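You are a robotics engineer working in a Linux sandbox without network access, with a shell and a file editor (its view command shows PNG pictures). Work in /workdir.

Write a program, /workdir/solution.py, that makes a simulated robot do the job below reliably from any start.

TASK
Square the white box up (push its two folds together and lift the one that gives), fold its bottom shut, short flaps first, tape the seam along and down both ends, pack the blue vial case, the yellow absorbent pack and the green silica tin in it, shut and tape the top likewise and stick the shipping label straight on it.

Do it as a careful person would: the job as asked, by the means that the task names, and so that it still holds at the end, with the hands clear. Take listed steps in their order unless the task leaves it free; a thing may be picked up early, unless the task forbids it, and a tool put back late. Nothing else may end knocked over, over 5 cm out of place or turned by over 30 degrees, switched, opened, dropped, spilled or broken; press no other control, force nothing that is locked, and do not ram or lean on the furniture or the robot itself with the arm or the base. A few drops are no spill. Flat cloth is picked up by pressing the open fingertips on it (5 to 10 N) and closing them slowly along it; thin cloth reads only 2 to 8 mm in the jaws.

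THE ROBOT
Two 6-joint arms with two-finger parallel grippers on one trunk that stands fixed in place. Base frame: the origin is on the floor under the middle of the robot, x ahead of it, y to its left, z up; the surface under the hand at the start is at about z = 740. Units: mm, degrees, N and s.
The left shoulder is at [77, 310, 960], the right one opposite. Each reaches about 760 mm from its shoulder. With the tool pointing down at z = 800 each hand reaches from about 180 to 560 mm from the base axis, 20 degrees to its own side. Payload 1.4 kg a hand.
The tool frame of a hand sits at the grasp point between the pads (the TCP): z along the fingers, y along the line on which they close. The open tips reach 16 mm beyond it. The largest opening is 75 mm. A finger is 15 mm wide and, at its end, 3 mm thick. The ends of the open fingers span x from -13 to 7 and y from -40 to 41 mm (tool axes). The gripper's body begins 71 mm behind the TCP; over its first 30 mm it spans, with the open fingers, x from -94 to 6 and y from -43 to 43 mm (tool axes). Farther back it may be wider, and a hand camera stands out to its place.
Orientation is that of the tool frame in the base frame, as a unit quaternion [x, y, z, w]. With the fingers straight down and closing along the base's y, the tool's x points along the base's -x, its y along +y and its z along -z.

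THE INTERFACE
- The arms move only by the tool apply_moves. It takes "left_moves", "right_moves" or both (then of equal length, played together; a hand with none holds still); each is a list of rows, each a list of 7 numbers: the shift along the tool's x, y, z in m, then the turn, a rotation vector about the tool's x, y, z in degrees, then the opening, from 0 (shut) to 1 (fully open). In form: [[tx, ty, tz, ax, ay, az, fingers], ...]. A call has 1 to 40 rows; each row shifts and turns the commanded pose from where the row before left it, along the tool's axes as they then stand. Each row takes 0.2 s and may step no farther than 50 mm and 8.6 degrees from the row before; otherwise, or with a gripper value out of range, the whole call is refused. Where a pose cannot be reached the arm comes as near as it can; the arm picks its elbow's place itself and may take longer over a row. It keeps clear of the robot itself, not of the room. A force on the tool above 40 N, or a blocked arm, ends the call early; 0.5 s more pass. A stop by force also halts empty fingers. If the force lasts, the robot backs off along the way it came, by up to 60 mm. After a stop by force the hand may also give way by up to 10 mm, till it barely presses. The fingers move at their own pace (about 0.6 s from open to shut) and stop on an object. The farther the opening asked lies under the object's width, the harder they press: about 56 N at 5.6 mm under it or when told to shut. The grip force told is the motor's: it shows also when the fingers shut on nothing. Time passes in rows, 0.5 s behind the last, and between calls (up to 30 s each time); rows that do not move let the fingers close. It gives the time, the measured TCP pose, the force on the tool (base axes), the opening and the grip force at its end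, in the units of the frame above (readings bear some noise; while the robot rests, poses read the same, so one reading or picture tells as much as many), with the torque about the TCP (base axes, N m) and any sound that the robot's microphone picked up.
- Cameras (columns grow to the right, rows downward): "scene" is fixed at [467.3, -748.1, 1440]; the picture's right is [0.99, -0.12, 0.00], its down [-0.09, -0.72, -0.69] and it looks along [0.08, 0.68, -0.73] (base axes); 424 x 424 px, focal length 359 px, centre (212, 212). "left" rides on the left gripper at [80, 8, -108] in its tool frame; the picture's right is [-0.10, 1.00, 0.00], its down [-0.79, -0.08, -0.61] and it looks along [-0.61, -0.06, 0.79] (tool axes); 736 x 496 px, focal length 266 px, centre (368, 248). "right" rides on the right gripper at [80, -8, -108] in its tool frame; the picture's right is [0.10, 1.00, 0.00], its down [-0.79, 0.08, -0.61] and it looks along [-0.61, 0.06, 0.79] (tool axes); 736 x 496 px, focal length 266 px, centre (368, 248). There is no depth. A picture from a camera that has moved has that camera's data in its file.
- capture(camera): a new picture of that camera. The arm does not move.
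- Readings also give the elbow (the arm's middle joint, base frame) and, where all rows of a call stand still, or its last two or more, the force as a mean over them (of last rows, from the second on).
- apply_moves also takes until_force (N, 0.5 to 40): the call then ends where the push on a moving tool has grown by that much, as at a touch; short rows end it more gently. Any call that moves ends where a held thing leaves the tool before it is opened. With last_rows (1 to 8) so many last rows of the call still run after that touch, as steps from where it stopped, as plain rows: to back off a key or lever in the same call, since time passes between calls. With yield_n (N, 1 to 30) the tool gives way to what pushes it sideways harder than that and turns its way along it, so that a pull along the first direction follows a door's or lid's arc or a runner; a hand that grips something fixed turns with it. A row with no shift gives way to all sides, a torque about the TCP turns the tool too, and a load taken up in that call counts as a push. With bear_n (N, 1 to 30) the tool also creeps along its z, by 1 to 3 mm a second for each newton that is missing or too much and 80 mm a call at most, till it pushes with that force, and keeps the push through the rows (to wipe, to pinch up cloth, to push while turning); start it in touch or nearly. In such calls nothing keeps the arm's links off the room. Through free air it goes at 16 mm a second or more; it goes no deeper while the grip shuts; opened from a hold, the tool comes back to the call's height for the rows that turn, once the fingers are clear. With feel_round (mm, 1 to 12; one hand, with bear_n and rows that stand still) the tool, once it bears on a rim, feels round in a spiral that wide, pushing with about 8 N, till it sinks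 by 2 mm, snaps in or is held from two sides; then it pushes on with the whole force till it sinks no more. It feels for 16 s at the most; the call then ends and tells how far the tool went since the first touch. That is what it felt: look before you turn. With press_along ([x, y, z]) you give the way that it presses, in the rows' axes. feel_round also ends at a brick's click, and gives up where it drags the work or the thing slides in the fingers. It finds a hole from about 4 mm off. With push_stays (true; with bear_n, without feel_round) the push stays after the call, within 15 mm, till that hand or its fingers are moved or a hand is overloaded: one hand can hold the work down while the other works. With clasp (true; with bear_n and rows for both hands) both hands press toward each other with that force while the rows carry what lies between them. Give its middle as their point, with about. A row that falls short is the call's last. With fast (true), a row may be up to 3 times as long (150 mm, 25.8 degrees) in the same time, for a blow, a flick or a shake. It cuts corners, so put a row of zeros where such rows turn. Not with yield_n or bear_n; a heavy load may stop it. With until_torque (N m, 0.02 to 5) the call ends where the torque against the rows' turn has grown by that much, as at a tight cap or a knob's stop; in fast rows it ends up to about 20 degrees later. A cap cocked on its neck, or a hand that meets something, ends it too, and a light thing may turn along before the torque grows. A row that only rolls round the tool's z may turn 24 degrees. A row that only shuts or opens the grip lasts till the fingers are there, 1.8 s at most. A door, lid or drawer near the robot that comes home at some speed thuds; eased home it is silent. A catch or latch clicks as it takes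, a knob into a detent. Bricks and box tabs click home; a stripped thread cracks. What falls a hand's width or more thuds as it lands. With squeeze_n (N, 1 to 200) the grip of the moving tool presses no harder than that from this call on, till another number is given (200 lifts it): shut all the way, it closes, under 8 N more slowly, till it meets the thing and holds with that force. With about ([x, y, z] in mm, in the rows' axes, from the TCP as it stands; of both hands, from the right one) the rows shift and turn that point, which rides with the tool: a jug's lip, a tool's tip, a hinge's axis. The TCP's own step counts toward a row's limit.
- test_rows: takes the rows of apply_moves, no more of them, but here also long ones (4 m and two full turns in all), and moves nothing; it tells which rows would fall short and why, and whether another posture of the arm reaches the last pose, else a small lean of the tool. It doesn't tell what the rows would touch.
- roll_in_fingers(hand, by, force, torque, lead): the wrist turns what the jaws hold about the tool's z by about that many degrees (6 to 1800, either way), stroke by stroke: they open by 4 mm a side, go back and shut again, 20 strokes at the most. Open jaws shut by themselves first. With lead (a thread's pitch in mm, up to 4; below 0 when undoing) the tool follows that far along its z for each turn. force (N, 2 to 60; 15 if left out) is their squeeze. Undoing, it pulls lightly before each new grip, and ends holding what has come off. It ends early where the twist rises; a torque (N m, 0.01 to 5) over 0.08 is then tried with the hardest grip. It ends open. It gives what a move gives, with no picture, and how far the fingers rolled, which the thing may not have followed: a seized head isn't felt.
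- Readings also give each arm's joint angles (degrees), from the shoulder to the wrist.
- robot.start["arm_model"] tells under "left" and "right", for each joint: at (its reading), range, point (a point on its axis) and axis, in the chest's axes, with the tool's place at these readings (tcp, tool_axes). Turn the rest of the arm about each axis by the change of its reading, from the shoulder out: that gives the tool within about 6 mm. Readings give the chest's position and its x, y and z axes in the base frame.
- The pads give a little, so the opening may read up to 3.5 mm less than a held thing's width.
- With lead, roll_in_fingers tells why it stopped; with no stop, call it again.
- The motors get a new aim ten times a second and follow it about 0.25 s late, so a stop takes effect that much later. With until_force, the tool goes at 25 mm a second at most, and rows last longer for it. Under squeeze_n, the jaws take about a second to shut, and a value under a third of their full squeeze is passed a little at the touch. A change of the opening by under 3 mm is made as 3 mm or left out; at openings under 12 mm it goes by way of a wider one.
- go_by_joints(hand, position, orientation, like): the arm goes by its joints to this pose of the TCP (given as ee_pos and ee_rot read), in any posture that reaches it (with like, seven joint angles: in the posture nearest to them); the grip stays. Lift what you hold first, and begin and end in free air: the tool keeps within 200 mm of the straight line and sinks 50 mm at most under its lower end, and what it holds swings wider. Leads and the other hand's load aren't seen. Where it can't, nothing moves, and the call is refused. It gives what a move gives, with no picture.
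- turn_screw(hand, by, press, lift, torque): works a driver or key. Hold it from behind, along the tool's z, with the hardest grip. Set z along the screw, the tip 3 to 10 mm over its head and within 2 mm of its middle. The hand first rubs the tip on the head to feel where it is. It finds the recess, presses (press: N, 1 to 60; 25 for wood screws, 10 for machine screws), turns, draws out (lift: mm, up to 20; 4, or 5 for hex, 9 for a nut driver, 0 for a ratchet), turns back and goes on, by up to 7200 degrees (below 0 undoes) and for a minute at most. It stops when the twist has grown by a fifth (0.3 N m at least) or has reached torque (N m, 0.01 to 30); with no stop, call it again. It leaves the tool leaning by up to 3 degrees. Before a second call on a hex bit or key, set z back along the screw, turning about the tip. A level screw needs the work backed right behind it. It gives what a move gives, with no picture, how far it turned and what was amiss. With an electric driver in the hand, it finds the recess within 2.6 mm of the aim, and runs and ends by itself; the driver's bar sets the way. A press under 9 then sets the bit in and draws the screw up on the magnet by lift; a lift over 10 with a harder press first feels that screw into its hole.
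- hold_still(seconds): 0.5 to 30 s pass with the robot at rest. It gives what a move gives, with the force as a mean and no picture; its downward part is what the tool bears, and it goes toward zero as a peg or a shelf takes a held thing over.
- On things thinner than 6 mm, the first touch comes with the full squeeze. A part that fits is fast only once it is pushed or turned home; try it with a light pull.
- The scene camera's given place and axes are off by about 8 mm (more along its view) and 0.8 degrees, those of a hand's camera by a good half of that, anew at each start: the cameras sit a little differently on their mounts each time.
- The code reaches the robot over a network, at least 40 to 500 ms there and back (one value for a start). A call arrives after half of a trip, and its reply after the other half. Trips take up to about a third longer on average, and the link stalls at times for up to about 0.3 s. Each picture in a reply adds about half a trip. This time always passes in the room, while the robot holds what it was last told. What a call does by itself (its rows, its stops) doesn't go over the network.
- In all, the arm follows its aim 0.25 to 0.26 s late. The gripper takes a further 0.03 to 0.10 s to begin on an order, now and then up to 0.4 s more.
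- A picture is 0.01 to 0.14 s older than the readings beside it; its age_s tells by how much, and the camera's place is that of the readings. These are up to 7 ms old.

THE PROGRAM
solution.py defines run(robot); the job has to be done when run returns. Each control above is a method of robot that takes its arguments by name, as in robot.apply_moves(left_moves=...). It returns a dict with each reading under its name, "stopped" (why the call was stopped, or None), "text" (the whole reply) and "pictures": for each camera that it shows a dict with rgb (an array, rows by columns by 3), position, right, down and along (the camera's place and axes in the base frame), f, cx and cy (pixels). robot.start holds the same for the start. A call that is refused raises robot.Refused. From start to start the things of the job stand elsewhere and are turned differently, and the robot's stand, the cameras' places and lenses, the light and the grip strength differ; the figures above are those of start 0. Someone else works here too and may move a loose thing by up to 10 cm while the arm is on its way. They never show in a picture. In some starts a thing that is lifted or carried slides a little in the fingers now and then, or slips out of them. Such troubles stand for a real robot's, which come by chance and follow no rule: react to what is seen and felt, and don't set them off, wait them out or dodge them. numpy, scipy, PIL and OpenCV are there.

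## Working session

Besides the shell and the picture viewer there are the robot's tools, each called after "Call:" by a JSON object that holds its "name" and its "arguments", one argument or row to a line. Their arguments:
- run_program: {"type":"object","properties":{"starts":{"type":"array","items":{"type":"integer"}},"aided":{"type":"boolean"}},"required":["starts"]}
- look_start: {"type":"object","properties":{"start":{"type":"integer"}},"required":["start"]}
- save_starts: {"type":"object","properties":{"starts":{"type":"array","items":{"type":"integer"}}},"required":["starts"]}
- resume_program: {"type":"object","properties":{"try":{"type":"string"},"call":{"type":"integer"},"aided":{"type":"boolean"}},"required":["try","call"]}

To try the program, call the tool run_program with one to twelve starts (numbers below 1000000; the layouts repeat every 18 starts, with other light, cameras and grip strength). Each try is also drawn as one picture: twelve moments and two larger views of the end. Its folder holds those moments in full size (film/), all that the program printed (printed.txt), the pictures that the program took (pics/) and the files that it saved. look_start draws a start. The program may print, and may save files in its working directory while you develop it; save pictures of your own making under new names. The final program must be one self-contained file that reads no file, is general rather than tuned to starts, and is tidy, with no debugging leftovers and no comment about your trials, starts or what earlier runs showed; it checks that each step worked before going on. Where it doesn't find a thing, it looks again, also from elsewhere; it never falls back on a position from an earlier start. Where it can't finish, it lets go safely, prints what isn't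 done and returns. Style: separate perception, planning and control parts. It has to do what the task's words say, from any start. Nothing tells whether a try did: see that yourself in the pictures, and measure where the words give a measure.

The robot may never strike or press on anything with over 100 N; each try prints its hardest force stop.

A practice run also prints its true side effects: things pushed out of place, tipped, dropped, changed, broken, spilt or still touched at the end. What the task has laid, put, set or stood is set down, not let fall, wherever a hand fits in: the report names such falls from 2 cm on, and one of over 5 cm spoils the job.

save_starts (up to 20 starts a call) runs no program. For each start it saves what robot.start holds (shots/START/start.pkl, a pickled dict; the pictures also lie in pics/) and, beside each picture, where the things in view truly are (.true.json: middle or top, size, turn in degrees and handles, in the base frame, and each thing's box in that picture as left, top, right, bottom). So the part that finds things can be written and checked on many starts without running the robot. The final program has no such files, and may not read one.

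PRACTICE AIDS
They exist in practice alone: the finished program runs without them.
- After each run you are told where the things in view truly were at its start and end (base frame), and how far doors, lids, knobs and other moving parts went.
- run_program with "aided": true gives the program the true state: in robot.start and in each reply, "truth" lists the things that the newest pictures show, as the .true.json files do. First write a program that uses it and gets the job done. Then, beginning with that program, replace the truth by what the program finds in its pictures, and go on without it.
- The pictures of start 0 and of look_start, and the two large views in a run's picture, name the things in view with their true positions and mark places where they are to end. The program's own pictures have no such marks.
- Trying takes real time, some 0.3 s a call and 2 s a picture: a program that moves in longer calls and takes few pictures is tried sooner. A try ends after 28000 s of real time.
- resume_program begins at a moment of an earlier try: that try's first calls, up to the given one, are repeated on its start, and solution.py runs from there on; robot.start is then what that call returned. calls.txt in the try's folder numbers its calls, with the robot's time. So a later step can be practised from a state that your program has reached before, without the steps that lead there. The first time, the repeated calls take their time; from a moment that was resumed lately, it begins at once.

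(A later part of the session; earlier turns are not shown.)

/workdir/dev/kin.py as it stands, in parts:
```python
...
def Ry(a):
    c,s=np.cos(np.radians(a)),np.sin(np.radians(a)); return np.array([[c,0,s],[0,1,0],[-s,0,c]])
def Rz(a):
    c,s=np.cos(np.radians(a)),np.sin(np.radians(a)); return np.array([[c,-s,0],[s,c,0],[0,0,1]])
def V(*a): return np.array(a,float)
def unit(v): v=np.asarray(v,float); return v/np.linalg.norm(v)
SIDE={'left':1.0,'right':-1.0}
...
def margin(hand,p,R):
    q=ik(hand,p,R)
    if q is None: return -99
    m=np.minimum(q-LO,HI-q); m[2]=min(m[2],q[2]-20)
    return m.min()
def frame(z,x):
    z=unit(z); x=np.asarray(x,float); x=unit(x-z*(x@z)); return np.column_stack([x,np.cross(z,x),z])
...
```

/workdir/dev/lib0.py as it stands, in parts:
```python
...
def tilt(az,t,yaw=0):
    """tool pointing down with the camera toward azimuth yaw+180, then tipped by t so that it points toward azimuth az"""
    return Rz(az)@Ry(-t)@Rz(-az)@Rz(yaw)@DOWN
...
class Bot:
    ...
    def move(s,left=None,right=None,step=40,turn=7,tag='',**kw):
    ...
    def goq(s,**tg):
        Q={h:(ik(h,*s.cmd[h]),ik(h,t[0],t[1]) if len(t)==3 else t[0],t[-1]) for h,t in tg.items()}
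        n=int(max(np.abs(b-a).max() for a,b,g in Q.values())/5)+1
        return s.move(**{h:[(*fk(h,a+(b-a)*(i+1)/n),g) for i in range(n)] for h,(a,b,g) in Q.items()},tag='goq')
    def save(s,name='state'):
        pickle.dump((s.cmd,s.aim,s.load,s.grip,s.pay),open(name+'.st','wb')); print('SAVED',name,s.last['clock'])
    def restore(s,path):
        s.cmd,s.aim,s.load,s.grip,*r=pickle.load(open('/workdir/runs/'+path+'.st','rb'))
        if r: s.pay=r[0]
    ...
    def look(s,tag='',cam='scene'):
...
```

```bash
cd /workdir/dev; cat geo.py gunlib.py e2.py dry.py mk last rel.py
```

```text
from scipy.spatial import cKDTree
def _line(a,b,step=9):
    a,b=np.asarray(a,float),np.asarray(b,float); return np.linspace(a,b,int(np.linalg.norm(b-a)/step)+2)
def _finger():
    rings=[V((-12,0,16),(6,0,16),(6,3,16),(-12,3,16)),V((-33,0,-19),(6,0,-19),(6,10,-19),(-30,8,-19)),V((-55,0,-45),(6,0,-45),(6,19,-45),(-50,17,-45)),V((-94,0,-68),(6,0,-68),(6,27,-68),(-94,27,-68))]
    P=[]
    for a,b in zip(rings,rings[1:]):
        for t in np.linspace(0,1,4):
            r=a+(b-a)*t; P+=[_line(r[i],r[(i+1)%4],14) for i in range(4)]
    return np.unique(np.vstack(P).round(1),axis=0)
FINGER=_finger()
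PALM=np.array([(x,y,z) for x in np.linspace(-88,0,7) for y in np.linspace(-39,39,6) for z in (-77,-95)])
def arm_shape(hand,q,opening):
    """spheres that fill the arm: centres, radii and part numbers (0 tips, 1 fingers, 2 palm, 3 camera, 4 wrist, 5 arm)"""
    F=chain(hand,q); p,R=F[-1]; s=SIDE[hand]; f=FINGER+V(0,opening*37.5,0); f=np.vstack([f,f*V(1,-1,1)])
    parts=[(f[f[:,2]>-3],0,0),(f[f[:,2]<=-3],0,1),(PALM,7,2),(_line((-10,0,-112),(80,8*s,-108)),6,3),(V((82,8*s,-110)),17,3),(_line((-44,0,-125),(-44,0,-166),14),35,4)]
    parts=[(p+P@R.T,r,k) for P,r,k in parts]
    (sh,_),(el,Re),(wp,Rp),(wy,Ry_)=F[1],F[2],F[3],F[4]
    parts+=[(_line(wy-Ry_[:,0]*45,wy+Ry_[:,0]*20,20),36,4),(_line(wp,wy,25),36,4),(_line(wp-Rp[:,1]*20,wp+Rp[:,1]*20,20),38,5),(_line(el+Re@V(-60,0,30),wp,25),36,5),(_line(sh,el,30),48,5)]
    return np.vstack([P for P,r,k in parts]),np.concatenate([np.full(len(P),float(r)) for P,r,k in parts]),np.concatenate([np.full(len(P),k) for P,r,k in parts])
def block(c,size,R=np.eye(3)): return np.asarray(c,float),np.asarray(size,float)/2,R
def gap(P,r,B):
    d=np.abs((P-B[0])@B[2])-B[1]
    return np.linalg.norm(np.maximum(d,0),axis=1)+np.minimum(d.max(1),0)-r
def between(A,B):
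    d=np.linalg.norm(A[0][:,None]-B[0][None],axis=2)-A[1][:,None]-B[1][None]; i,j=np.unravel_index(d.argmin(),d.shape); return d[i,j],A[2][i],B[2][j]
GUNPTS=[(_line((-145,-18,0),(-28,-18,0),12),15),(np.array([(38.5+40*np.cos(a),10+40*np.sin(a),w) for a in np.arange(0,6.28,0.35) for w in (-15,0,13)]),15),(_line((143.5,-50,-17),(143.5,-50,15)),12),(_line((127,-25,-22),(127,-25,20)),5),(_line((70,-20,-25),(135,-45,-25)),6)]
def gun_shape(o,R):
    return o+np.vstack([P for P,r in GUNPTS])@R.T,np.concatenate([np.full(len(P),float(r)) for P,r in GUNPTS]),np.concatenate([np.full(len(P),6+k) for k,(P,r) in enumerate(GUNPTS)])
def carton(c,R,a=90,bottom=(0,0),top=(0,0)):
    """blocks of a box whose frame has x along its length, y across and z from bottom to top; flap angles are (short, long)"""
    out={}; d=V(-np.cos(np.radians(a)),np.sin(np.radians(a)),0); e=V(1,0,0)
    for name,mid,along,half,h,k in (('front',-d*75,e,110,51,1),('back',d*75,-e,110,51,1),('right',e*110,d,75,47,0),('left',-e*110,-d,75,47,0)):
        n=np.cross(V(0,0,1),along); M=np.column_stack([along,n,V(0,0,1)])
        out[name]=block(c+R@mid,(2*half,4,2*h),R@M)
        for end,s,ang in (('b',-1,bottom[k]),('t',1,top[k])):
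            M2=M@Rx(-s*ang); out[name+end]=block(c+R@(mid+V(0,0,s*h)+M2[:,2]*s*37.5),(2*half-6,4,75),R@M2)
    return out
Z3=np.zeros(3)
ROLLER=V(143.5,-50,0); ROLL=V(38.5,10,0)
def gripof(tau,flip,u=-62,w=-8):
    z=V(np.sin(np.radians(tau)),0,-np.cos(np.radians(tau))); x=V(-1,0,0)*(-1 if flip else 1)
    return V(u,-18,w),frame(z,x)
def gunR(sa,g):
    s=V(np.cos(np.radians(sa)),np.sin(np.radians(sa)),0); up=V(0,0,1)
    u=-up*np.cos(np.radians(g))-s*np.sin(np.radians(g)); v=-s*np.cos(np.radians(g))+up*np.sin(np.radians(g))
    return np.column_stack([u,v,np.cross(u,v)])
def at(G,o,R,pt=Z3):
    o=o-R@pt; return o+R@G[0],R@G[1]
def lookat(hand,target,dist,az,el,roll=0):
    d=Rz(az)@V(np.cos(np.radians(el)),0,-np.sin(np.radians(el)))
    c0,M0=cam_in_tool(hand); ray=M0@unit(V(0,-0.45,1))
    best=None
    for r in range(-180,180,10):
        A=frame(d,(0,0,-1))@Rz(r); B=frame(ray,(1,0,0)); R=A@B.T; p=target-d*dist-R@c0
        m=min(margin(hand,p,R),15)-abs(r-roll)*0.01
        if best is None or m>best[0]: best=(m,p,R)
    if best[0]<0: print('lookat margin',best[0])
    return best[1:]
def clasp(hand,c,yaw,psi,beta,half=113):
    s=SIDE[hand]; n=V(0,-s,0); fin=Ry(psi)@V(0,0,1); z=n*np.cos(np.radians(beta))-fin*np.sin(np.radians(beta))
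    R=Rz(yaw)@frame(z,-fin); tip=V(6 if beta>0 else -12,0,16)
    return c-Rz(yaw)@n*half-R@tip,R
LYING=np.column_stack([(0,-1,0),(0,0,1),(-1,0,0)])@np.diag([1,1,1.0])
def run(robot):
    b=Bot(robot); b.restore('022_start4/state'); b.verbose=False
    RL=tilt(-90,27,0); RR=tilt(15,25,0); x=503; y=-46
    def cr(a,y): return V(x,y-110-150*np.cos(np.radians(a)),743.5+150*np.sin(np.radians(a)))
    def hand(a,dy=0,out=0):
        n=V(0,-np.sin(np.radians(a)),-np.cos(np.radians(a))); t=V(0,-np.cos(np.radians(a)),np.sin(np.radians(a)))
        return cr(a,y+dy)+n*(out-7)*[1,1,0.3]-t*(12+max(0,a-85)*0.12)-RR[:,2]*15,RR,0
    b.move(left=(b.cmd['left'][0]+V(0,0,12),RL,0),step=3)
    RL2=tilt(-65,52,-20); L=lambda dy:(V(x,y+dy+110-6,772)-RL2[:,2]*15,RL2,0)
    b.move(left=L(0),right=hand(90,0),step=6); b.look()
    b.move(left=L(-70),right=hand(90,-70),step=6); b.look()
    b.move(right=[hand(a,-70) for a in range(90,109,3)],step=8); b.look()
    b.move(left=[(L(-70)[0]+V(-40,90,60),RL2,0),(V(330,200,900),RL2,0)],step=20); b.look()
    for lo,hi in ((108,126),(126,150)):
        b.move(right=[hand(a,-70) for a in range(lo,hi+1,3)],step=8); b.look()
    b.move(right=[hand(a,-70,6) for a in range(150,105,-5)],step=8); b.look()
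    b.move(right=[hand(a,-70,25) for a in range(105,65,-5)],step=8); b.look()
    b.save()
# dry.py [pkl]: runs ../solution.py against a perfect follower, to catch unreachable poses
import sys,os,pickle,runpy,numpy as np,tempfile,io,contextlib,traceback
from kin import *
pic=pickle.load(open('/workdir/runs/'+sys.argv[1]+'.pkl','rb'))
class Fake:
    class Refused(Exception): pass
    def __init__(s):
        s.P={h:fk(h,pic['q'][h]) for h in SIDE}; s.t=0; s.start=s.rd()
    def rd(s):
        o={'clock':round(s.t,1),'stopped':None}
        for h,(p,R) in s.P.items():
            q=ik(h,p,R); q=np.zeros(6) if q is None else q
            o.update({h+'_ee_pos':p,h+'_ee_rot':Rot.from_matrix(R).as_quat(),h+'_grip_width':0,h+'_gripper_force':0,h+'_force':[0,0,0],h+'_ft_torque':[0,0,0],h+'_joint angles':uncanon(h,q)})
        return o
    def apply_moves(s,**k):
        for h in SIDE:
            for r in k.get(h+'_moves',[]):
                if np.linalg.norm(r[:3])>0.05 or np.linalg.norm(r[3:6])>8.6: print('ROW TOO LONG',h,r,file=sys.stderr)
                p,R=s.P[h]; s.P[h]=(p+R@np.array(r[:3])*1000,R@Rot.from_rotvec(np.radians(r[3:6])).as_matrix())
        s.t+=0.5+0.2*max(len(k.get(h+'_moves',[])) for h in SIDE); return s.rd()
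    def hold_still(s,seconds): return s.rd()
    def capture(s,camera): return {'pictures':{camera:dict(pic)},'truth':pic['truth']}
os.chdir(tempfile.mkdtemp())
try:
    with contextlib.redirect_stdout(io.StringIO() if len(sys.argv)<3 else sys.stdout): runpy.run_path('/workdir/solution.py')['run'](Fake())
    print('dry ok')
except Exception as e:
    print([f'{f.lineno}: {f.line}' for f in traceback.extract_tb(e.__traceback__) if f.name=='run' or 'solution' in f.filename][:2],repr(e))
#!/bin/sh
cd /workdir/dev; cat kin.py cam.py geo.py view.py gunlib.py lib0.py "$@" > ../solution.py; python3 -m py_compile ../solution.py
#!/bin/sh
ls -d /workdir/runs/* | sort -t/ -k4 -n | tail -1
import sys,pickle
from kin import *
np.set_printoptions(precision=1,suppress=True,linewidth=200)
OFF={'left':V(0.4,0.68,-0.7,1.25,0.5,-4.24),'right':V(0.3,-0.23,0.88,-1.73,0.71,2.89)}
for f in sys.argv[1:]:
    p=pickle.load(open(f,'rb')); T=p['truth']; T={t['name']:t for t in (T['things'] if isinstance(T,dict) else T)}
    o=f[-18:-4]
    for h in SIDE:
        P,R=fk(h,p['q'][h]+OFF[h]); o+=f" {h[0]}tip {P+R@V(-3,0,16)}"
    for n in ('white box back wall','white box right wall'):
        if n in T: o+=f" {n[10:14]} pivot {T[n]['pivot']} {T[n]['now']}"
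    print(o)
```

View /workdir/start0/pics/000_scene.png

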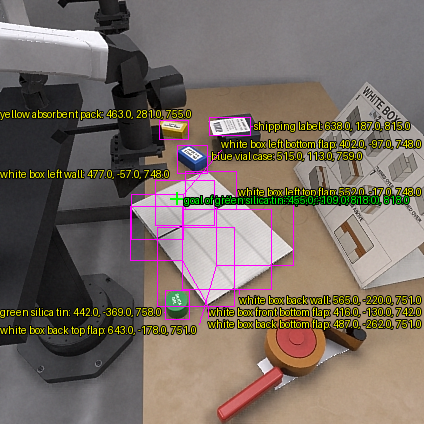

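```bash
cd /workdir; cat shots/4/pics/000_scene.true.json | python3 -c "
import json,sys
d=json.load(sys.stdin)
T=d['things'] if isinstance(d,dict) else d
for t in T: print(t)
"; ls runs/026_start4 runs/026_start4/*/ | head -60; cat dev/m.py dev/crop.py dev/view.py
```

```text
{'name': 'white box', 'centre': [495.0, -25.0, 742.0], 'size': [220.0, 101.0, 4.0], 'yaw': -90.0, 'tilt': 0, 'foot_top_z': [740.0, 744.0]}
{'name': 'blue vial case', 'centre': [490.0, 277.0, 759.0], 'size': [85.0, 50.0, 38.0], 'yaw': 91.0, 'tilt': 0, 'foot_top_z': [740.0, 778.0], 'box': [149, 130, 157, 149]}
{'name': 'white box inside', 'top': [450.0, -25.0, 818.0], 'size': [208.0, 138.0], 'yaw': -90.0}
{'name': 'yellow absorbent pack', 'centre': [490.0, 149.0, 755.0], 'size': [90.0, 52.0, 30.0], 'yaw': -100.0, 'tilt': 0, 'foot_top_z': [740.0, 770.0], 'box': [146, 149, 173, 182]}
{'name': 'green silica tin', 'centre': [400.0, -365.0, 758.0], 'size': [48.0, 48.0, 36.0], 'yaw': -90.0, 'tilt': 0, 'foot_top_z': [740.0, 776.0], 'box': [207, 330, 235, 365]}
{'name': 'shipping label', 'centre': [615.0, 240.0, 815.0], 'size': [76.0, 114.0, 0.0], 'yaw': -90.0, 'tilt': 0, 'foot_top_z': [814.0, 816.0], 'box': [162, 102, 212, 128]}
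{'name': 'white box back bottom flap', 'centre': [406.0, -175.0, 751.0], 'handles': [[376.0, -211.0, 751.0]], 'moves': 'turns', 'axis': [0.0, -1.0, 0.0], 'pivot': [444.0, -175.0, 751.0], 'now': 0.0, 'shut_open': [90.0, 0.0], 'box': [145, 227, 221, 319]}
{'name': 'white box right bottom flap', 'centre': [410.0, -210.0, 744.0], 'handles': [[380.0, -186.0, 744.0]], 'moves': 'turns', 'axis': [0.0, 1.0, -0.03], 'pivot': [448.0, -210.0, 744.0], 'now': -0.0, 'shut_open': [90.0, 0.0], 'box': [187, 303, 221, 319]}
{'name': 'white box front bottom flap', 'centre': [406.0, -25.0, 742.0], 'handles': [[376.0, 11.0, 742.0]], 'moves': 'turns', 'axis': [0.0, 1.0, 0.0], 'pivot': [444.0, -25.0, 742.0], 'now': 0.0, 'shut_open': [90.0, 0.0], 'box': [124, 200, 176, 264]}
{'name': 'white box left bottom flap', 'centre': [410.0, 10.0, 748.0], 'handles': [[380.0, -14.0, 749.0]], 'moves': 'turns', 'axis': [0.0, -1.0, 0.03], 'pivot': [448.0, 10.0, 748.0], 'now': 0.0, 'shut_open': [90.0, 0.0], 'box': [125, 188, 177, 238]}
{'name': 'white box back wall', 'centre': [495.0, -175.0, 751.0], 'moves': 'turns', 'axis': [-1.0, 0.0, 0.0], 'pivot': [495.0, -285.0, 749.0], 'now': 178.0, 'shut_open': [90.0, 0.0], 'box': [176, 211, 267, 304]}
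{'name': 'white box left wall', 'centre': [495.0, 10.0, 748.0], 'moves': 'turns', 'axis': [-1.0, 0.0, 0.0], 'pivot': [495.0, -65.0, 749.0], 'now': 2.0, 'shut_open': [90.0, 0.0], 'box': [153, 175, 215, 226]}
{'name': 'white box right wall', 'centre': [495.0, -210.0, 744.0], 'moves': 'turns', 'axis': [-1.0, 0.0, 0.0], 'pivot': [495.0, -135.0, 743.0], 'now': 2.0, 'shut_open': [90.0, 0.0], 'box': [223, 284, 266, 304]}
{'name': 'label feeder', 'centre': [641.0, 240.0, 777.0], 'size': [120.0, 118.0, 75.0], 'yaw': -90.0, 'tilt': 0, 'foot_top_z': [740.0, 815.0], 'box': [169, 97, 225, 150]}
{'name': 'white box left top flap', 'centre': [580.0, 10.0, 748.0], 'handles': [[610.0, 10.0, 748.0]], 'moves': 'turns', 'axis': [0.0, 1.0, -0.03], 'pivot': [542.0, 10.0, 748.0], 'now': 0.0, 'shut_open': [90.0, 0.0], 'box': [189, 167, 242, 211]}
{'name': 'white box back top flap', 'centre': [584.0, -175.0, 751.0], 'handles': [[614.0, -175.0, 751.0]], 'moves': 'turns', 'axis': [0.0, 1.0, 0.0], 'pivot': [546.0, -175.0, 751.0], 'now': 0.0, 'shut_open': [90.0, 0.0], 'box': [217, 201, 298, 281]}
runs/026_start4:
calls.txt
film
film.png
pics
printed.txt
s01.pkl
s01.png
s02.pkl
s02.png
s03.pkl
s03.png
s04.pkl
s04.png
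s05.pkl
s05.png
s06.pkl
s06.png
s07.pkl
s07.png
s08.pkl
s08.png
solution.py
state.st

runs/026_start4/film/:
00_31s.png
01_37s.png
02_37s.png
03_40s.png
04_43s.png
05_47s.png
06_47s.png
07_49s.png
08_52s.png
09_56s.png
10_61s.png
11_61s.png

runs/026_start4/pics/:
037_scene.json
037_scene.png
039_scene.json
039_scene.png
041_scene.json
041_scene.png
043_scene.json
043_scene.png
045_scene.json
045_scene.png
047_scene.json
047_scene.png
049_scene.json
049_scene.png
051_scene.json
051_scene.png
import sys, cv2, numpy as np
# montage: m.py out cols scale [r] files...
out,cols,scale=sys.argv[1],int(sys.argv[2]),float(sys.argv[3]); fs=sys.argv[4:]
flip=fs[0]=='r'
if flip: fs=fs[1:]
ims=[]
for f in fs:
    im=cv2.imread(f)
    if flip and im.shape[1]!=im.shape[0]: im=im[::-1,::-1].copy()
    im=cv2.resize(im,None,fx=scale,fy=scale,interpolation=cv2.INTER_AREA if scale<1 else cv2.INTER_CUBIC)
    cv2.putText(im,f.split('/')[-1][:-4],(4,14),cv2.FONT_HERSHEY_SIMPLEX,0.5,(0,255,255),1)
    ims.append(im)
h=max(i.shape[0] for i in ims); w=max(i.shape[1] for i in ims)
rows=(len(ims)+cols-1)//cols
M=np.zeros((rows*h,cols*w,3),np.uint8)
for k,i in enumerate(ims): M[k//cols*h:k//cols*h+i.shape[0],k%cols*w:k%cols*w+i.shape[1]]=i
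cv2.imwrite('/workdir/v/'+out+'.png',M)
import sys,cv2,numpy as np
# crop.py out cols scale x0 y0 x1 y1 files
out,cols,sc=sys.argv[1],int(sys.argv[2]),float(sys.argv[3]); x0,y0,x1,y1=map(int,sys.argv[4:8]); ims=[]
for f in sys.argv[8:]:
    im=cv2.resize(cv2.imread(f)[y0:y1,x0:x1],None,fx=sc,fy=sc,interpolation=cv2.INTER_CUBIC); cv2.putText(im,f.split('/')[-1][:-4],(4,14),0,0.5,(0,255,255),1); ims.append(im)
while len(ims)%cols: ims.append(ims[0]*0)
cv2.imwrite('/workdir/v/'+out+'.png',np.vstack([np.hstack(ims[i:i+cols]) for i in range(0,len(ims),cols)]))
import cv2
def draw(shapes,blocks,name='a',centre=(450,0,900),sc=0.62):
    views=[(V(0,-1,0),V(-1,0,0)),(V(0,-1,0),V(0,0,-1)),(V(1,0,0),V(0,0,-1))]; ims=[]
    for ex,ey in views:
        im=np.full((440,520 if ex[0]==0 else 420,3),255,np.uint8); px=lambda P:(np.c_[(P-V(*centre))@ex,(P-V(*centre))@ey]*sc+[im.shape[1]/2,220]).astype(int)
        for (P,r,k),col in zip(shapes,((200,120,60),(60,160,60),(0,120,255),(150,0,150))*4):
            for u,rr in zip(px(P),r): cv2.circle(im,tuple(map(int,u)),max(1,int(rr*sc)),col,1)
        for n,(c,h,R) in blocks.items():
            C=np.array([c+R@(h*[i,j,k]) for i in(-1,1) for j in(-1,1) for k in(-1,1)]); u=px(C)
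            for i in range(8):
                for b in (1,2,4):
                    if not i&b: cv2.line(im,tuple(map(int,u[i])),tuple(map(int,u[i|b])),(0,0,0),1)
        cv2.rectangle(im,(0,0),(im.shape[1]-1,439),(128,128,128)); ims.append(im)
    im=np.hstack(ims)
    if name: cv2.imwrite(f'/workdir/v/{name}.png',im)
    return im
```

```bash
cd /workdir/dev; cat ../runs/026_start4/printed.txt | cut -c1-260; cat ../runs/026_start4/calls.txt | tail -22 | cut -c1-120; python3 rel.py ../runs/026_start4/s0*.pkl; python3 crop.py a 4 1.3 60 40 330 330 ../runs/026_start4/s0[1-8].png
```

```text
   [1] box [504, -45, 742] yaw -89 tilt 0; bw=89[504, -41, 895] lw=91 rw=91
   [2] box [514, -109, 742] yaw -85 tilt 0; bw=91[514, -111, 895] gun [529, -446, 769] yaw 10 tilt 0; lw=89 rw=89
   [3] box [516, -113, 742] yaw -85 tilt 0; bw=79[514, -85, 893] lw=101 rw=101
   [4] box [514, -115, 742] yaw -84 tilt 0; bw=68[507, -58, 884] lw=112 rw=112
   [5] box [513, -117, 742] yaw -84 tilt 0; bw=49[502, -19, 858] lw=131 rw=131
   [6] box [544, -96, 742] yaw -85 tilt 0; bw=45[535, 10, 851] lw=135 rw=135
   [7] box [511, -136, 742] yaw -91 tilt 0; bw=59[512, -58, 874] gun [529, -446, 769] yaw 10 tilt 0; lw=121 rw=121
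   [8] box [512, -147, 742] yaw -91 tilt 0; bw=106[511, -189, 889] gun [529, -446, 769] yaw 10 tilt 0; lw=74 rw=74
SAVED state 60.6
20 27.2 s apply_moves
21 27.4 s capture
22 30.5 s apply_moves
23 30.7 s capture
24 33.2 s apply_moves
25 34.8 s apply_moves
26 36.7 s apply_moves
27 36.8 s capture
28 40.1 s apply_moves
29 40.2 s capture
30 42.4 s apply_moves
31 42.6 s capture
32 46.4 s apply_moves
33 46.6 s capture
34 48.8 s apply_moves
35 49.0 s capture
36 51.6 s apply_moves
37 51.7 s capture
38 56.0 s apply_moves
39 56.2 s capture
40 60.6 s apply_moves
41 60.8 s capture
026_start4/s01 ltip [504.7  63.8 763.8] rtip [ 506.5 -150.9  890.2] back pivot [506.0, -151.0, 893.0] 88.6 righ pivot [506.0, -155.0, 743.0] 91.4
026_start4/s02 ltip [505.   -2.3 763.8] rtip [ 524.2 -220.3  891.3] back pivot [524.0, -221.0, 893.0] 91.1 righ pivot [524.0, -218.0, 743.0] 89.0
026_start4/s03 ltip [505.4  -1.4 764.2] rtip [ 522.7 -192.4  887.5] back pivot [523.0, -195.0, 891.0] 79.1 righ pivot [525.0, -223.0, 743.0] 100.9
026_start4/s04 ltip [338.6 188.2 889.6] rtip [ 520.4 -170.5  881.9] back pivot [519.0, -167.0, 882.0] 67.6 righ pivot [525.0, -224.0, 743.0] 112.4
026_start4/s05 ltip [338.6 188.2 889.6] rtip [ 515.9 -131.7  857.8] back pivot [514.0, -128.0, 856.0] 48.8 righ pivot [525.0, -227.0, 743.0] 131.2
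026_start4/s06 ltip [338.6 188.2 889.6] rtip [ 539.4 -100.8  838.8] back pivot [545.0, -100.0, 849.0] 45.0 righ pivot [554.0, -206.0, 743.0] 135.0
026_start4/s07 ltip [338.7 188.2 890.1] rtip [ 511.3 -172.   873.7] back pivot [510.0, -168.0, 872.0] 59.1 righ pivot [509.0, -246.0, 743.0] 120.9
026_start4/s08 ltip [338.7 188.2 890.1] rtip [ 509.7 -294.1  883.1] back pivot [509.0, -299.0, 887.0] 106.5 righ pivot [510.0, -257.0, 743.0] 73.5
```

View /workdir/v/a.png

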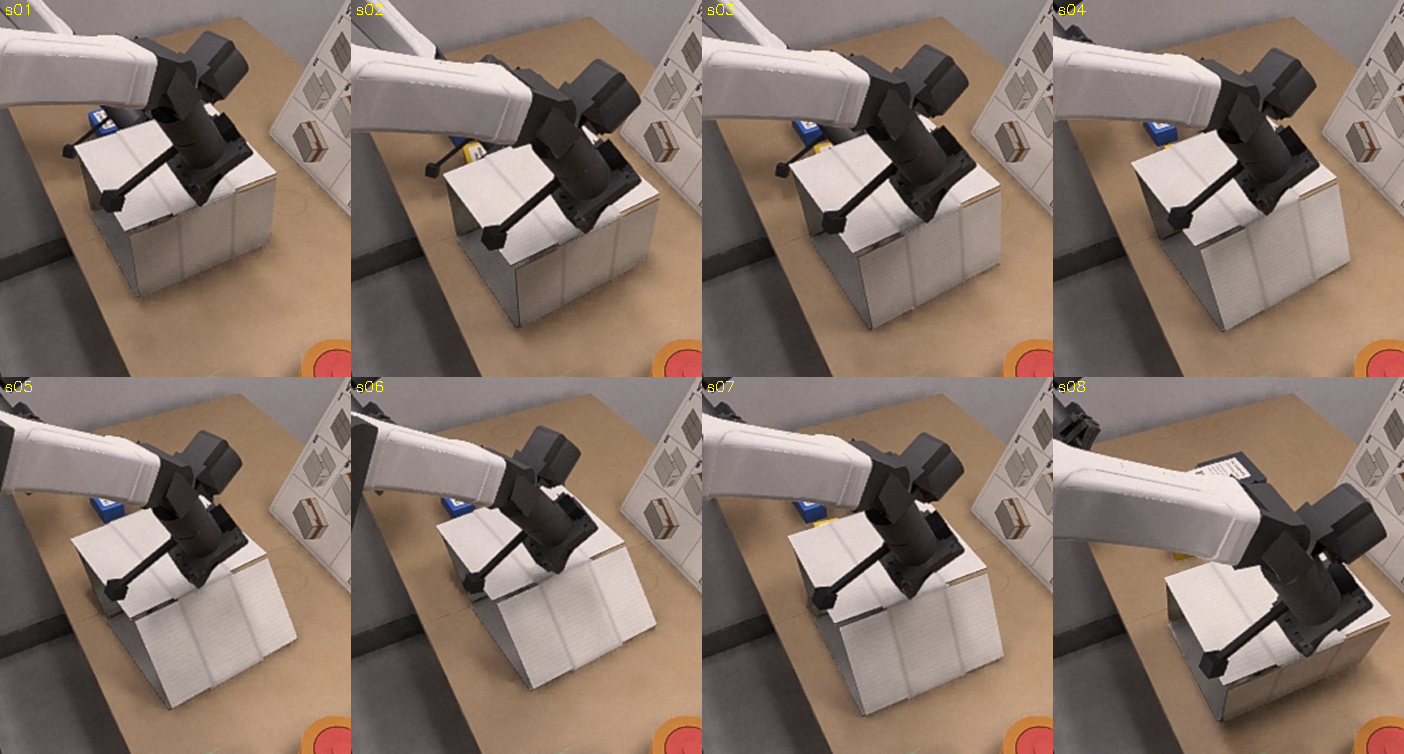

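```bash
cd /workdir/dev; cat search2.py search1.py; cat > t.py <<'E'
import json,glob,numpy as np
for s in range(18):
    T={}
    for f in glob.glob(f'/workdir/shots/{s}/pics/*.true.json'):
        d=json.load(open(f)); 
        for t in (d['things'] if isinstance(d,dict) else d): T[t['name']]=t
    o=f'{s:2d}'
    for n in ('white box','blue vial case','yellow absorbent pack','label feeder','green silica tin','red tape gun'):
        t=T.get(n); o+=' | '+(f"{t['centre'][0]:4.0f} {t['centre'][1]:4.0f} {t['yaw']:4.0f}" if t else ' '*14)
    print(o)
E
python3 t.py
```

```text
from kin import *
def clasp(hand,c,yaw,psi,beta,half=113):
    """psi: direction of the fin (-x tool) about the clasp axis, 0 up, 90 away from the robot; beta>0 tips the tool toward its camera side"""
    s=SIDE[hand]; n=V(0,-s,0); fin=Ry(psi)@V(0,0,1); z=n*np.cos(np.radians(beta))-fin*np.sin(np.radians(beta))
    R=Rz(yaw)@frame(z,-fin); tip=V(6 if beta<0 else -12,0,16)*[abs(beta)>3,1,1]
    return c-Rz(yaw)@n*half-R@tip,R
if __name__=='__main__':
  for c,yaw in ((V(450,0,930),0),(V(500,0,930),0),(V(400,0,930),0),(V(480,0,820),0),(V(480,0,866),0),(V(480,-90,820),0),(V(480,-90,820),-12),(V(480,90,820),0)):
    print(c,yaw)
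    for hand in (('right',) if c[1]==0 else SIDE):
        o=''
        for psi in range(-180,180,30):
            m,b=max((min(margin(hand,*clasp(hand,c,yaw,psi,b)),15)-abs(b)*0.01,b) for b in range(-35,36,5)); o+=f' {psi}:{m:.0f}/{b}'
        print('  ',hand[0],o)
from kin import *
import itertools
ROLLER=V(143.5,-50,0)
def grip(tau,flip,u=-55):
    z=V(np.sin(np.radians(tau)),0,-np.cos(np.radians(tau))); x=V(-1,0,0)*(-1 if flip else 1)
    return V(u,-18,-6),frame(z,x)
def gunR(sa,g):
    s=V(np.cos(np.radians(sa)),np.sin(np.radians(sa)),0); up=V(0,0,1)
    u=-up*np.cos(np.radians(g))-s*np.sin(np.radians(g)); v=-s*np.cos(np.radians(g))+up*np.sin(np.radians(g))
    return np.column_stack([u,v,np.cross(u,v)]),s
def m(hand,c,sa,G,ds,dz,g):
    R,s=gunR(sa,g); o=c+s*ds+V(0,0,dz)-R@ROLLER
    return margin(hand,o+R@G[0],R@G[1])
if __name__=='__main__':
  for top in (845,920):
    res=[]
    for hand,flip,tau in itertools.product(('right',),(0,1),(-30,-15,0,15,30,45,60)):
        G=grip(tau,flip); best=[]
        for x,y,sa in itertools.product((420,470,520),(-150,-75,0,75),range(0,360,15)):
            c=V(x,y,top); o=99
            for ds,dz,gs in ((-122,-45,(0,-15,-30)),(122,-45,(55,70,85)),(-115,12,(0,15,30)),(0,12,(15,30,45)),(115,12,(45,60)),(122,-45,(35,))):
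                o=min(o,max(m(hand,c,sa,G,ds,dz,g) for g in gs))
                if o<0: break
            best.append((round(o),x,y,sa))
        best.sort(reverse=True); print(top,hand,flip,tau,sum(b[0]>5 for b in best),best[:5])
 0 |  494  -88  -62 |  515  113  126 |  463  281  157 |                |  442 -369  -77 |               
 1 |  521    4  -98 |  455  375   42 |  450  214 -142 |                |  444 -349 -124 |               
 2 |  479  -13  -67 |  423  171    1 |  462  286  118 |                |  464 -350  -80 |               
 3 |  479  126  -80 |  466  339   81 |  543  507 -157 |  685  333 -121 |  482 -202  -80 |               
 4 |  495  -25  -90 |  490  277   91 |  490  149 -100 |  641  240  -90 |  400 -365  -90 |               
 5 |                |  534  458   82 |  338  268  180 |  614  275  -60 |  335 -242 -113 |               
 6 |                |  594  175 -166 |  339  218  116 |  591  290  -90 |  350 -315  -90 |  479 -396   10
 7 |  489   38 -109 |  489  252  105 |  377  250  -12 |  636  268  -80 |  418 -256  -96 |               
 8 |                |  363  235 -110 |  465  427  -24 |  510  263  -72 |  313 -289  -86 |               
 9 |  469  -30 -100 |  522  163  -77 |  420  164   -8 |                |  500 -321 -121 |               
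10 |                |  511  359  153 |  439  251  165 |                |  420 -279  -77 |               
11 |  522  157  -80 |  495  439 -166 |  380  366  -58 |  652  427  -80 |  520 -168  -86 |               
12 |  445  -75  -90 |  428  196   84 |  333  262 -173 |                |  350 -415  -90 |               
13 |  446  158  -92 |  506  449   71 |  381  355   88 |                |  397 -228  -85 |  578 -275   27
14 |  455  -44  -83 |  514  340   24 |  352  200  -90 |  472  172  -99 |  313 -320  -84 |               
15 |  445  125  -90 |  632  219  148 |  339  291  -93 |                |  350 -215  -90 |               
16 |                |  437  341  -73 |  385  146  150 |                |  390 -367  -58 |               
17 |                |  435  223 -177 |  318  228  -69 |                |  348 -351  -92 |               
```

```bash
cd /workdir/dev; cat > boxlib.py <<'E'
def things(b):
    T=b.truth or []
    if isinstance(T,dict): T=T['things']
    return {t['name']:t for t in T}
def boxpose(T):
    """centre, frame (x along length to the right wall, y across front to back, z bottom to top), angle"""
    Pr,Pb,Pl=(V(*T['white box %s wall'%n]['pivot']) for n in ('right','back','left'))
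    e=unit(Pb-Pl); d=unit(Pb-Pr); z=unit(np.cross(e,d))
    return (Pr+Pl)/2,e,d,-z
def clasp2(hand,c,yaw,psi,beta,half):
    s=SIDE[hand]; n=V(0,-s,0); fin=Ry(psi)@V(0,0,1); z=n*np.cos(np.radians(beta))-fin*np.sin(np.radians(beta))
    R=Rz(yaw)@frame(z,-fin)
    return c-Rz(yaw)@n*half-R@V(6,0,16),R
E
cat > t.py <<'E'
from kin import *
exec(open('boxlib.py').read())
np.set_printoptions(precision=0,suppress=True,linewidth=200)
for c in (V(511,-168,835),V(450,-50,930),V(450,0,930),V(400,0,930),V(450,0,866),V(520,0,866),V(400,0,866),V(450,-80,866),V(450,0,816)):
  for beta in (20,30):
    print(c,beta,' '.join(f"{psi}:{min(margin(h,*clasp2(h,c,0,psi,beta,110)) for h in SIDE):.0f}" for psi in range(-105,61,15)))
E
python3 t.py
```

```text
[ 511. -168.  835.] 20 -105:-98 -90:-29 -75:-59 -60:-50 -45:-39 -30:-29 -15:-21 0:-15 15:-99 30:-99 45:-99 60:-99
[ 511. -168.  835.] 30 -105:-52 -90:-13 -75:5 -60:-5 -45:-7 -30:-6 -15:-2 0:2 15:-99 30:-99 45:-99 60:-99
[450. -50. 930.] 20 -105:-35 -90:-7 -75:15 -60:16 -45:16 -30:17 -15:18 0:18 15:3 30:-16 45:-40 60:-99
[450. -50. 930.] 30 -105:-38 -90:-12 -75:17 -60:27 -45:29 -30:29 -15:28 0:26 15:5 30:-18 45:-99 60:-99
[450.   0. 930.] 20 -105:-27 -90:-6 -75:18 -60:24 -45:23 -30:22 -15:20 0:19 15:17 30:3 45:-22 60:-99
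[450.   0. 930.] 30 -105:-33 -90:-10 -75:18 -60:27 -45:36 -30:34 -15:31 0:29 15:18 30:-6 45:-99 60:-99
[400.   0. 930.] 20 -105:-39 -90:-16 -75:11 -60:19 -45:24 -30:22 -15:21 0:19 15:17 30:13 45:-6 60:-26
[400.   0. 930.] 30 -105:-46 -90:-21 -75:9 -60:16 -45:27 -30:35 -15:32 0:29 15:27 30:7 45:-15 60:-38
[450.   0. 866.] 20 -105:-37 -90:-21 -75:0 -60:24 -45:23 -30:22 -15:20 0:19 15:17 30:14 45:-11 60:-99
[450.   0. 866.] 30 -105:-43 -90:-26 -75:-2 -60:25 -45:33 -30:34 -15:31 0:29 15:27 30:7 45:-26 60:-99
[520.   0. 866.] 20 -105:-22 -90:-6 -75:14 -60:23 -45:22 -30:21 -15:20 0:18 15:17 30:-99 45:-99 60:-99
[520.   0. 866.] 30 -105:-27 -90:-10 -75:12 -60:36 -45:35 -30:33 -15:31 0:29 15:12 30:-99 45:-99 60:-99
[400.   0. 866.] 20 -105:-50 -90:-35 -75:-12 -60:16 -45:23 -30:22 -15:21 0:19 15:17 30:16 45:4 60:-17
[400.   0. 866.] 30 -105:-57 -90:-41 -75:-15 -60:13 -45:21 -30:32 -15:32 0:29 15:27 30:19 45:-3 60:-27
[450. -80. 866.] 20 -105:-52 -90:-21 -75:-0 -60:9 -45:6 -30:6 -15:7 0:10 15:4 30:-14 45:-36 60:-99
[450. -80. 866.] 30 -105:-52 -90:-28 -75:0 -60:23 -45:21 -30:21 -15:21 0:21 15:10 30:-12 45:-99 60:-99
[450.   0. 816.] 20 -105:-42 -90:-28 -75:-10 -60:13 -45:23 -30:22 -15:20 0:19 15:17 30:16 45:-4 60:-99
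[450.   0. 816.] 30 -105:-47 -90:-34 -75:-14 -60:12 -45:32 -30:34 -15:31 0:29 15:27 30:15 45:-17 60:-99
```

```bash
cd /workdir/dev; cat > e4.py <<'E'
def run(robot):
    b=Bot(robot); b.restore('026_start4/state'); b.verbose=False
    RR=tilt(65,48,20); tip=lambda x,y,z:(V(x,y,z)-RR[:,2]*15,RR,0)
    b.move(right=[(b.cmd['right'][0]+V(0,-25,10),None,0),tip(510,-340,860),tip(510,-300,790)],step=15); b.look()
    b.move(right=tip(510,-140,790),step=10); b.look()
    b.move(right=[tip(510,-175,790),tip(490,-200,840)],step=15); b.look()
    b.save()
E
./mk boxlib.py e4.py; python3 dry.py 026_start4/s08
```

```text
dry ok
```

Call:
{"name": "resume_program", "arguments": {
  "try": "runs/026_start4",
  "call": 41,
  "aided": true
}}

```text
start 4: the program ran to its end; ended at 71 s after 6 calls; force stops 0; side effects: none; picture: runs/027_start4/film.png
truly, at the start (base frame, mm): white box middle [495.0, -25.0, 742.0], turned -90.0 degrees; blue vial case middle [490.0, 277.0, 759.0], turned 91.0 degrees; white box inside top [450.0, -25.0, 818.0], turned -90.0 degrees; yellow absorbent pack middle [490.0, 149.0, 755.0], turned -100.0 degrees; green silica tin middle [400.0, -365.0, 758.0], turned -90.0 degrees; shipping label middle [615.0, 240.0, 815.0], turned -90.0 degrees; white box back bottom flap middle [406.0, -175.0, 751.0], turned to 0.0 degrees (shut 90.0, open 0.0); white box right bottom flap middle [410.0, -210.0, 744.0], turned to -0.0 degrees (shut 90.0, open 0.0); white box front bottom flap middle [406.0, -25.0, 742.0], turned to 0.0 degrees (shut 90.0, open 0.0); white box left bottom flap middle [410.0, 10.0, 748.0], turned to 0.0 degrees (shut 90.0, open 0.0); white box back wall middle [495.0, -175.0, 751.0], turned to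 178.0 degrees (shut 90.0, open 0.0); white box left wall middle [495.0, 10.0, 748.0], turned to 2.0 degrees (shut 90.0, open 0.0); white box right wall middle [495.0, -210.0, 744.0], turned to 2.0 degrees (shut 90.0, open 0.0); label feeder middle [641.0, 240.0, 777.0], turned -90.0 degrees; white box left top flap middle [580.0, 10.0, 748.0], turned to 0.0 degrees (shut 90.0, open 0.0); white box back top flap middle [584.0, -175.0, 751.0], turned to 0.0 degrees (shut 90.0, open 0.0)
truly, at the end (base frame, mm): white box middle [520.0, -23.0, 742.0], turned -93.0 degrees; blue vial case middle [490.0, 277.0, 759.0], turned 91.0 degrees; white box inside top [475.0, -20.0, 818.0], turned -93.0 degrees; yellow absorbent pack middle [490.0, 149.0, 755.0], turned -100.0 degrees; green silica tin middle [400.0, -365.0, 758.0], turned -90.0 degrees; shipping label middle [615.0, 240.0, 815.0], turned -90.0 degrees; white box right wall middle [514.0, -138.0, 819.0], turned to 87.0 degrees (shut 90.0, open 0.0); white box right bottom flap middle [429.0, -134.0, 818.0], turned to -0.0 degrees (shut 90.0, open 0.0); white box right top flap middle [599.0, -143.0, 818.0], turned to -0.0 degrees (shut 90.0, open 0.0); white box left bottom flap middle [441.0, 90.0, 819.0], turned to 0.0 degrees (shut 90.0, open 0.0); white box back wall middle [520.0, -30.0, 895.0], turned to 93.0 degrees (shut 90.0, open 0.0); white box back bottom flap middle [431.0, -26.0, 895.0], turned to 0.0 degrees (shut 90.0, open 0.0); white box back top flap middle [608.0, -35.0, 895.0], turned to 0.0 degrees (shut 90.0, open 0.0); white box front bottom flap middle [431.0, -18.0, 742.0], turned to 0.0 degrees (shut 90.0, open 0.0); white box left wall middle [526.0, 85.0, 819.0], turned to 87.0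 degrees (shut 90.0, open 0.0); white box front top flap middle [609.0, -27.0, 742.0], turned to 0.0 degrees (shut 90.0, open 0.0)
truly, parts that move: white box back bottom flap turns from 90 (shut) to 0 (open) degrees: 0 at the start, 0 to 0 on the way, 0 at the end; white box right bottom flap turns from 90 (shut) to 0 (open) degrees: -0 at the start, -0 to -0 on the way, -0 at the end; white box front bottom flap turns from 90 (shut) to 0 (open) degrees: 0 at the start, 0 to 0 on the way, 0 at the end; white box left bottom flap turns from 90 (shut) to 0 (open) degrees: 0 at the start, 0 to 0 on the way, 0 at the end; white box back wall turns from 90 (shut) to 0 (open) degrees: 178 at the start, 45 to 178 on the way, 93 at the end; white box left wall turns from 90 (shut) to 0 (open) degrees: 2 at the start, 2 to 135 on the way, 87 at the end; white box right wall turns from 90 (shut) to 0 (open) degrees: 2 at the start, 2 to 135 on the way, 87 at the end; white box left top flap turns from 90 (shut) to 0 (open) degrees: 0 at the start, 0 to 0 on the way, 0 at the end
   [1] box [517, -119, 742] yaw -92 tilt 0; bw=116[514, -185, 880] gun [529, -446, 769] yaw 10 tilt 0; lw=64 rw=64
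   [2] box [520, -23, 742] yaw -93 tilt 0; bw=93[520, -30, 895] lw=87 rw=87
   [3] box [520, -23, 742] yaw -93 tilt 0; bw=93[520, -30, 895] gun [529, -446, 769] yaw 10 tilt 0; lw=87 rw=87
SAVED state 71.1
```

```bash
cd /workdir/dev; cat > e4.py <<'E'
def run(robot):
    b=Bot(robot); b.restore('027_start4/state'); b.verbose=False
    c=V(520,-27,818); yaw=-3; beta=25; g=0.8
    def both(c,yaw,psi,half,F=0,g=g):
        return {h:(*clasp2(h,c,yaw,psi,beta,half),g,Rz(yaw)@V(0,-SIDE[h]*F,0)) for h in SIDE}
    def seq(L): return {h:[l[h] for l in L] for h in SIDE}
    cc=c+V(0,0,15)
    b.goq(**{h:w[:3] for h,w in both(cc+V(0,0,30),yaw,-65,150).items()})
    b.move(**both(cc,yaw,-65,135),step=10)
    b.move(**both(cc,yaw,-65,108),step=4); b.verbose=True
    b.move(**both(cc,yaw,-65,108,14),step=4); b.look()
    b.move(**both(V(470,-10,920),0,-65,108,14),step=12); b.look()
    b.move(**seq([both(V(470,-10,920),0,psi,108,14) for psi in range(-60,26,5)])); b.look()
    b.save('air')
    b.move(**both(V(470,-10,864),0,25,108,14),step=6); b.look()
    b.move(**both(V(470,-10,864),0,25,108,0),step=6); b.look()
    b.move(**both(V(470,-10,866),0,25,135,0),step=6); b.look()
    b.save()
E
./mk boxlib.py e4.py; python3 dry.py 027_start4/s03
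```

```text
['282: b.move(**seq([both(V(470,-10,920),0,psi,108,14) for psi in range(-60,26,5)])); b.look()', '202: a,A=prev[h]; c,C=prev[h]=s.toraw(h,p0+(p-p0)*i/n,R0@Rot.from_rotvec(rv*i/n).as_matrix(),f0+(f-f0)*i/n)'] ValueError('LIMIT right [  5.4  53.3  53.5  88.6 -73.6 -82.1] at [ 475.2 -130.   931.1]')line 22  N=4 {'l-feeder': (1, 3, 3)}
line 23  N=7 {'l-feeder': (1, 3, 0)}
line 24  N=5 {'l-feeder': (1, 3, 0)}
```

Call:
{"name": "resume_program", "arguments": {
  "try": "runs/027_start4",
  "call": 47,
  "aided": true
}}

```text
start 4: the program crashed; ended at 87 s after 7 calls; force stops 0; side effects: parcel right is still touched; parcel left is still touched; picture: runs/028_start4/film.png
truly, at the start (base frame, mm): white box middle [495.0, -25.0, 742.0], turned -90.0 degrees; blue vial case middle [490.0, 277.0, 759.0], turned 91.0 degrees; white box inside top [450.0, -25.0, 818.0], turned -90.0 degrees; yellow absorbent pack middle [490.0, 149.0, 755.0], turned -100.0 degrees; green silica tin middle [400.0, -365.0, 758.0], turned -90.0 degrees; shipping label middle [615.0, 240.0, 815.0], turned -90.0 degrees; white box back bottom flap middle [406.0, -175.0, 751.0], turned to 0.0 degrees (shut 90.0, open 0.0); white box right bottom flap middle [410.0, -210.0, 744.0], turned to -0.0 degrees (shut 90.0, open 0.0); white box front bottom flap middle [406.0, -25.0, 742.0], turned to 0.0 degrees (shut 90.0, open 0.0); white box left bottom flap middle [410.0, 10.0, 748.0], turned to 0.0 degrees (shut 90.0, open 0.0); white box back wall middle [495.0, -175.0, 751.0], turned to 178.0 degrees (shut 90.0, open 0.0); white box left wall middle [495.0, 10.0, 748.0], turned to 2.0 degrees (shut 90.0, open 0.0); white box right wall middle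 [495.0, -210.0, 744.0], turned to 2.0 degrees (shut 90.0, open 0.0); label feeder middle [641.0, 240.0, 777.0], turned -90.0 degrees; white box left top flap middle [580.0, 10.0, 748.0], turned to 0.0 degrees (shut 90.0, open 0.0); white box back top flap middle [584.0, -175.0, 751.0], turned to 0.0 degrees (shut 90.0, open 0.0)
truly, at the end (base frame, mm): white box middle [476.0, -9.0, 823.0], turned -89.0 degrees; blue vial case middle [490.0, 277.0, 759.0], turned 91.0 degrees; white box inside top [433.0, -8.0, 900.0], turned -89.0 degrees; yellow absorbent pack middle [490.0, 149.0, 755.0], turned -100.0 degrees; green silica tin middle [400.0, -365.0, 758.0], turned -90.0 degrees; shipping label middle [615.0, 240.0, 815.0], turned -90.0 degrees; white box left wall middle [476.0, 103.0, 898.0], turned to 89.3 degrees (shut 90.0, open 0.0); white box right wall middle [479.0, -121.0, 901.0], turned to 89.2 degrees (shut 90.0, open 0.0); white box right bottom flap middle [395.0, -122.0, 903.0], turned to -0.0 degrees (shut 90.0, open 0.0); white box left bottom flap middle [391.0, 102.0, 900.0], turned to 0.0 degrees (shut 90.0, open 0.0); white box left top flap middle [561.0, 104.0, 896.0], turned to 0.0 degrees (shut 90.0, open 0.0); white box right top flap middle [564.0, -119.0, 899.0], turned to -0.0 degrees (shut 90.0, open 0.0); white box back wall middle [480.0, -9.0, 976.0], turned to 90.8 degrees (shut 90.0, open 0.0); white box back bottom flap middle [391.0, -10.0, 978.0], turned to 0.0 degrees (shut 90.0, open 0.0); white box back top flap middle [568.0, -7.0, 974.0], turned to 0.0 degrees (shut 90.0, open 0.0); white box front bottom flap middle [387.0, -10.0, 825.0], turned to 0.0 degrees (shut 90.0, open 0.0)
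truly, parts that move: white box back bottom flap turns from 90 (shut) to 0 (open) degrees: 0 at the start, 0 to 0 on the way, 0 at the end; white box right bottom flap turns from 90 (shut) to 0 (open) degrees: -0 at the start, -0 to -0 on the way, -0 at the end; white box front bottom flap turns from 90 (shut) to 0 (open) degrees: 0 at the start, 0 to 0 on the way, 0 at the end; white box left bottom flap turns from 90 (shut) to 0 (open) degrees: 0 at the start, 0 to 0 on the way, 0 at the end; white box back wall turns from 90 (shut) to 0 (open) degrees: 178 at the start, 89.6 to 178 on the way, 90.8 at the end; white box left wall turns from 90 (shut) to 0 (open) degrees: 2 at the start, 2 to 90.4 on the way, 89.3 at the end; white box right wall turns from 90 (shut) to 0 (open) degrees: 2 at the start, 2 to 90.4 on the way, 89.2 at the end; white box left top flap turns from 90 (shut) to 0 (open) degrees: 0 at the start, 0 to 0 on the way, 0 at the end
line 22  N=4 {'l-feeder': (1, 3, 3)}
line 23  N=7 {'l-feeder': (1, 3, 0)}
line 24  N=5 {'l-feeder': (1, 3, 0)}
 t=84.1 | l p=[519.4 95. 839.1] dp=[4.1 1.6 0.9] push=[-4.8 -11.3  0.6] w=59.5 | r p=[508.3 -147.5 840.8] dp=[5.6 -1.2 2.7] push=[-7.4 8.1 1.8] w=60.3
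   [1] box [529, -26, 742] yaw -93 tilt 0; bw=90[529, -25, 895] lw=90 rw=90
 t=86.9 | l p=[462.1 112.4 920. ] dp=[3.2 2.4 -5.2] push=[-6.7 -7.9 2.7] w=59.5 | r p=[465.5 -132.6 924.9] dp=[6.5 -2.6 -0.3] push=[-10.2  5.5  3.3] w=60.5
   [2] box [476, -9, 823] yaw -89 tilt 1; bw=91[480, -9, 976] lw=89 rw=89
Traceback (most recent call last):
  File "solution.py", line 282, in run
    b.move(**seq([both(V(470,-10,920),0,psi,108,14) for psi in range(-60,26,5)])); b.look()
    ~~~~~~^^^^^^^^^^^^^^^^^^^^^^^^^^^^^^^^^^^^^^^^^^^^^^^^^^^^^^^^^^^^^^^^^^^^^^^
  File "solution.py", line 202, in move
    a,A=prev[h]; c,C=prev[h]=s.toraw(h,p0+(p-p0)*i/n,R0@Rot.from_rotvec(rv*i/n).as_matrix(),f0+(f-f0)*i/n)
                             ~~~~~~~^^^^^^^^^^^^^^^^^^^^^^^^^^^^^^^^^^^^^^^^^^^^^^^^^^^^^^^^^^^^^^^^^^^^^^
  File "solution.py", line 177, in toraw
    if ((q<LO).any() or (q>HI).any()) : raise ValueError(f'LIMIT {h} {q} at {p}')
                                        ^^^^^^^^^^^^^^^^^^^^^^^^^^^^^^^^^^^^^^^^^
ValueError: LIMIT right [  5.4  53.3  53.5  88.6 -73.6 -82.1] at [ 475.2 -130.   931.1]
```

```bash
cd /workdir/dev; sed -i 's/V(470,-10,/V(435,-5,/g' e4.py; ./mk boxlib.py e4.py; python3 dry.py 027_start4/s03
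```

```text
dry okline 22  N=4 {'l-feeder': (1, 3, 3)}
line 23  N=7 {'l-feeder': (1, 3, 0)}
line 24  N=5 {'l-feeder': (1, 3, 0)}
```

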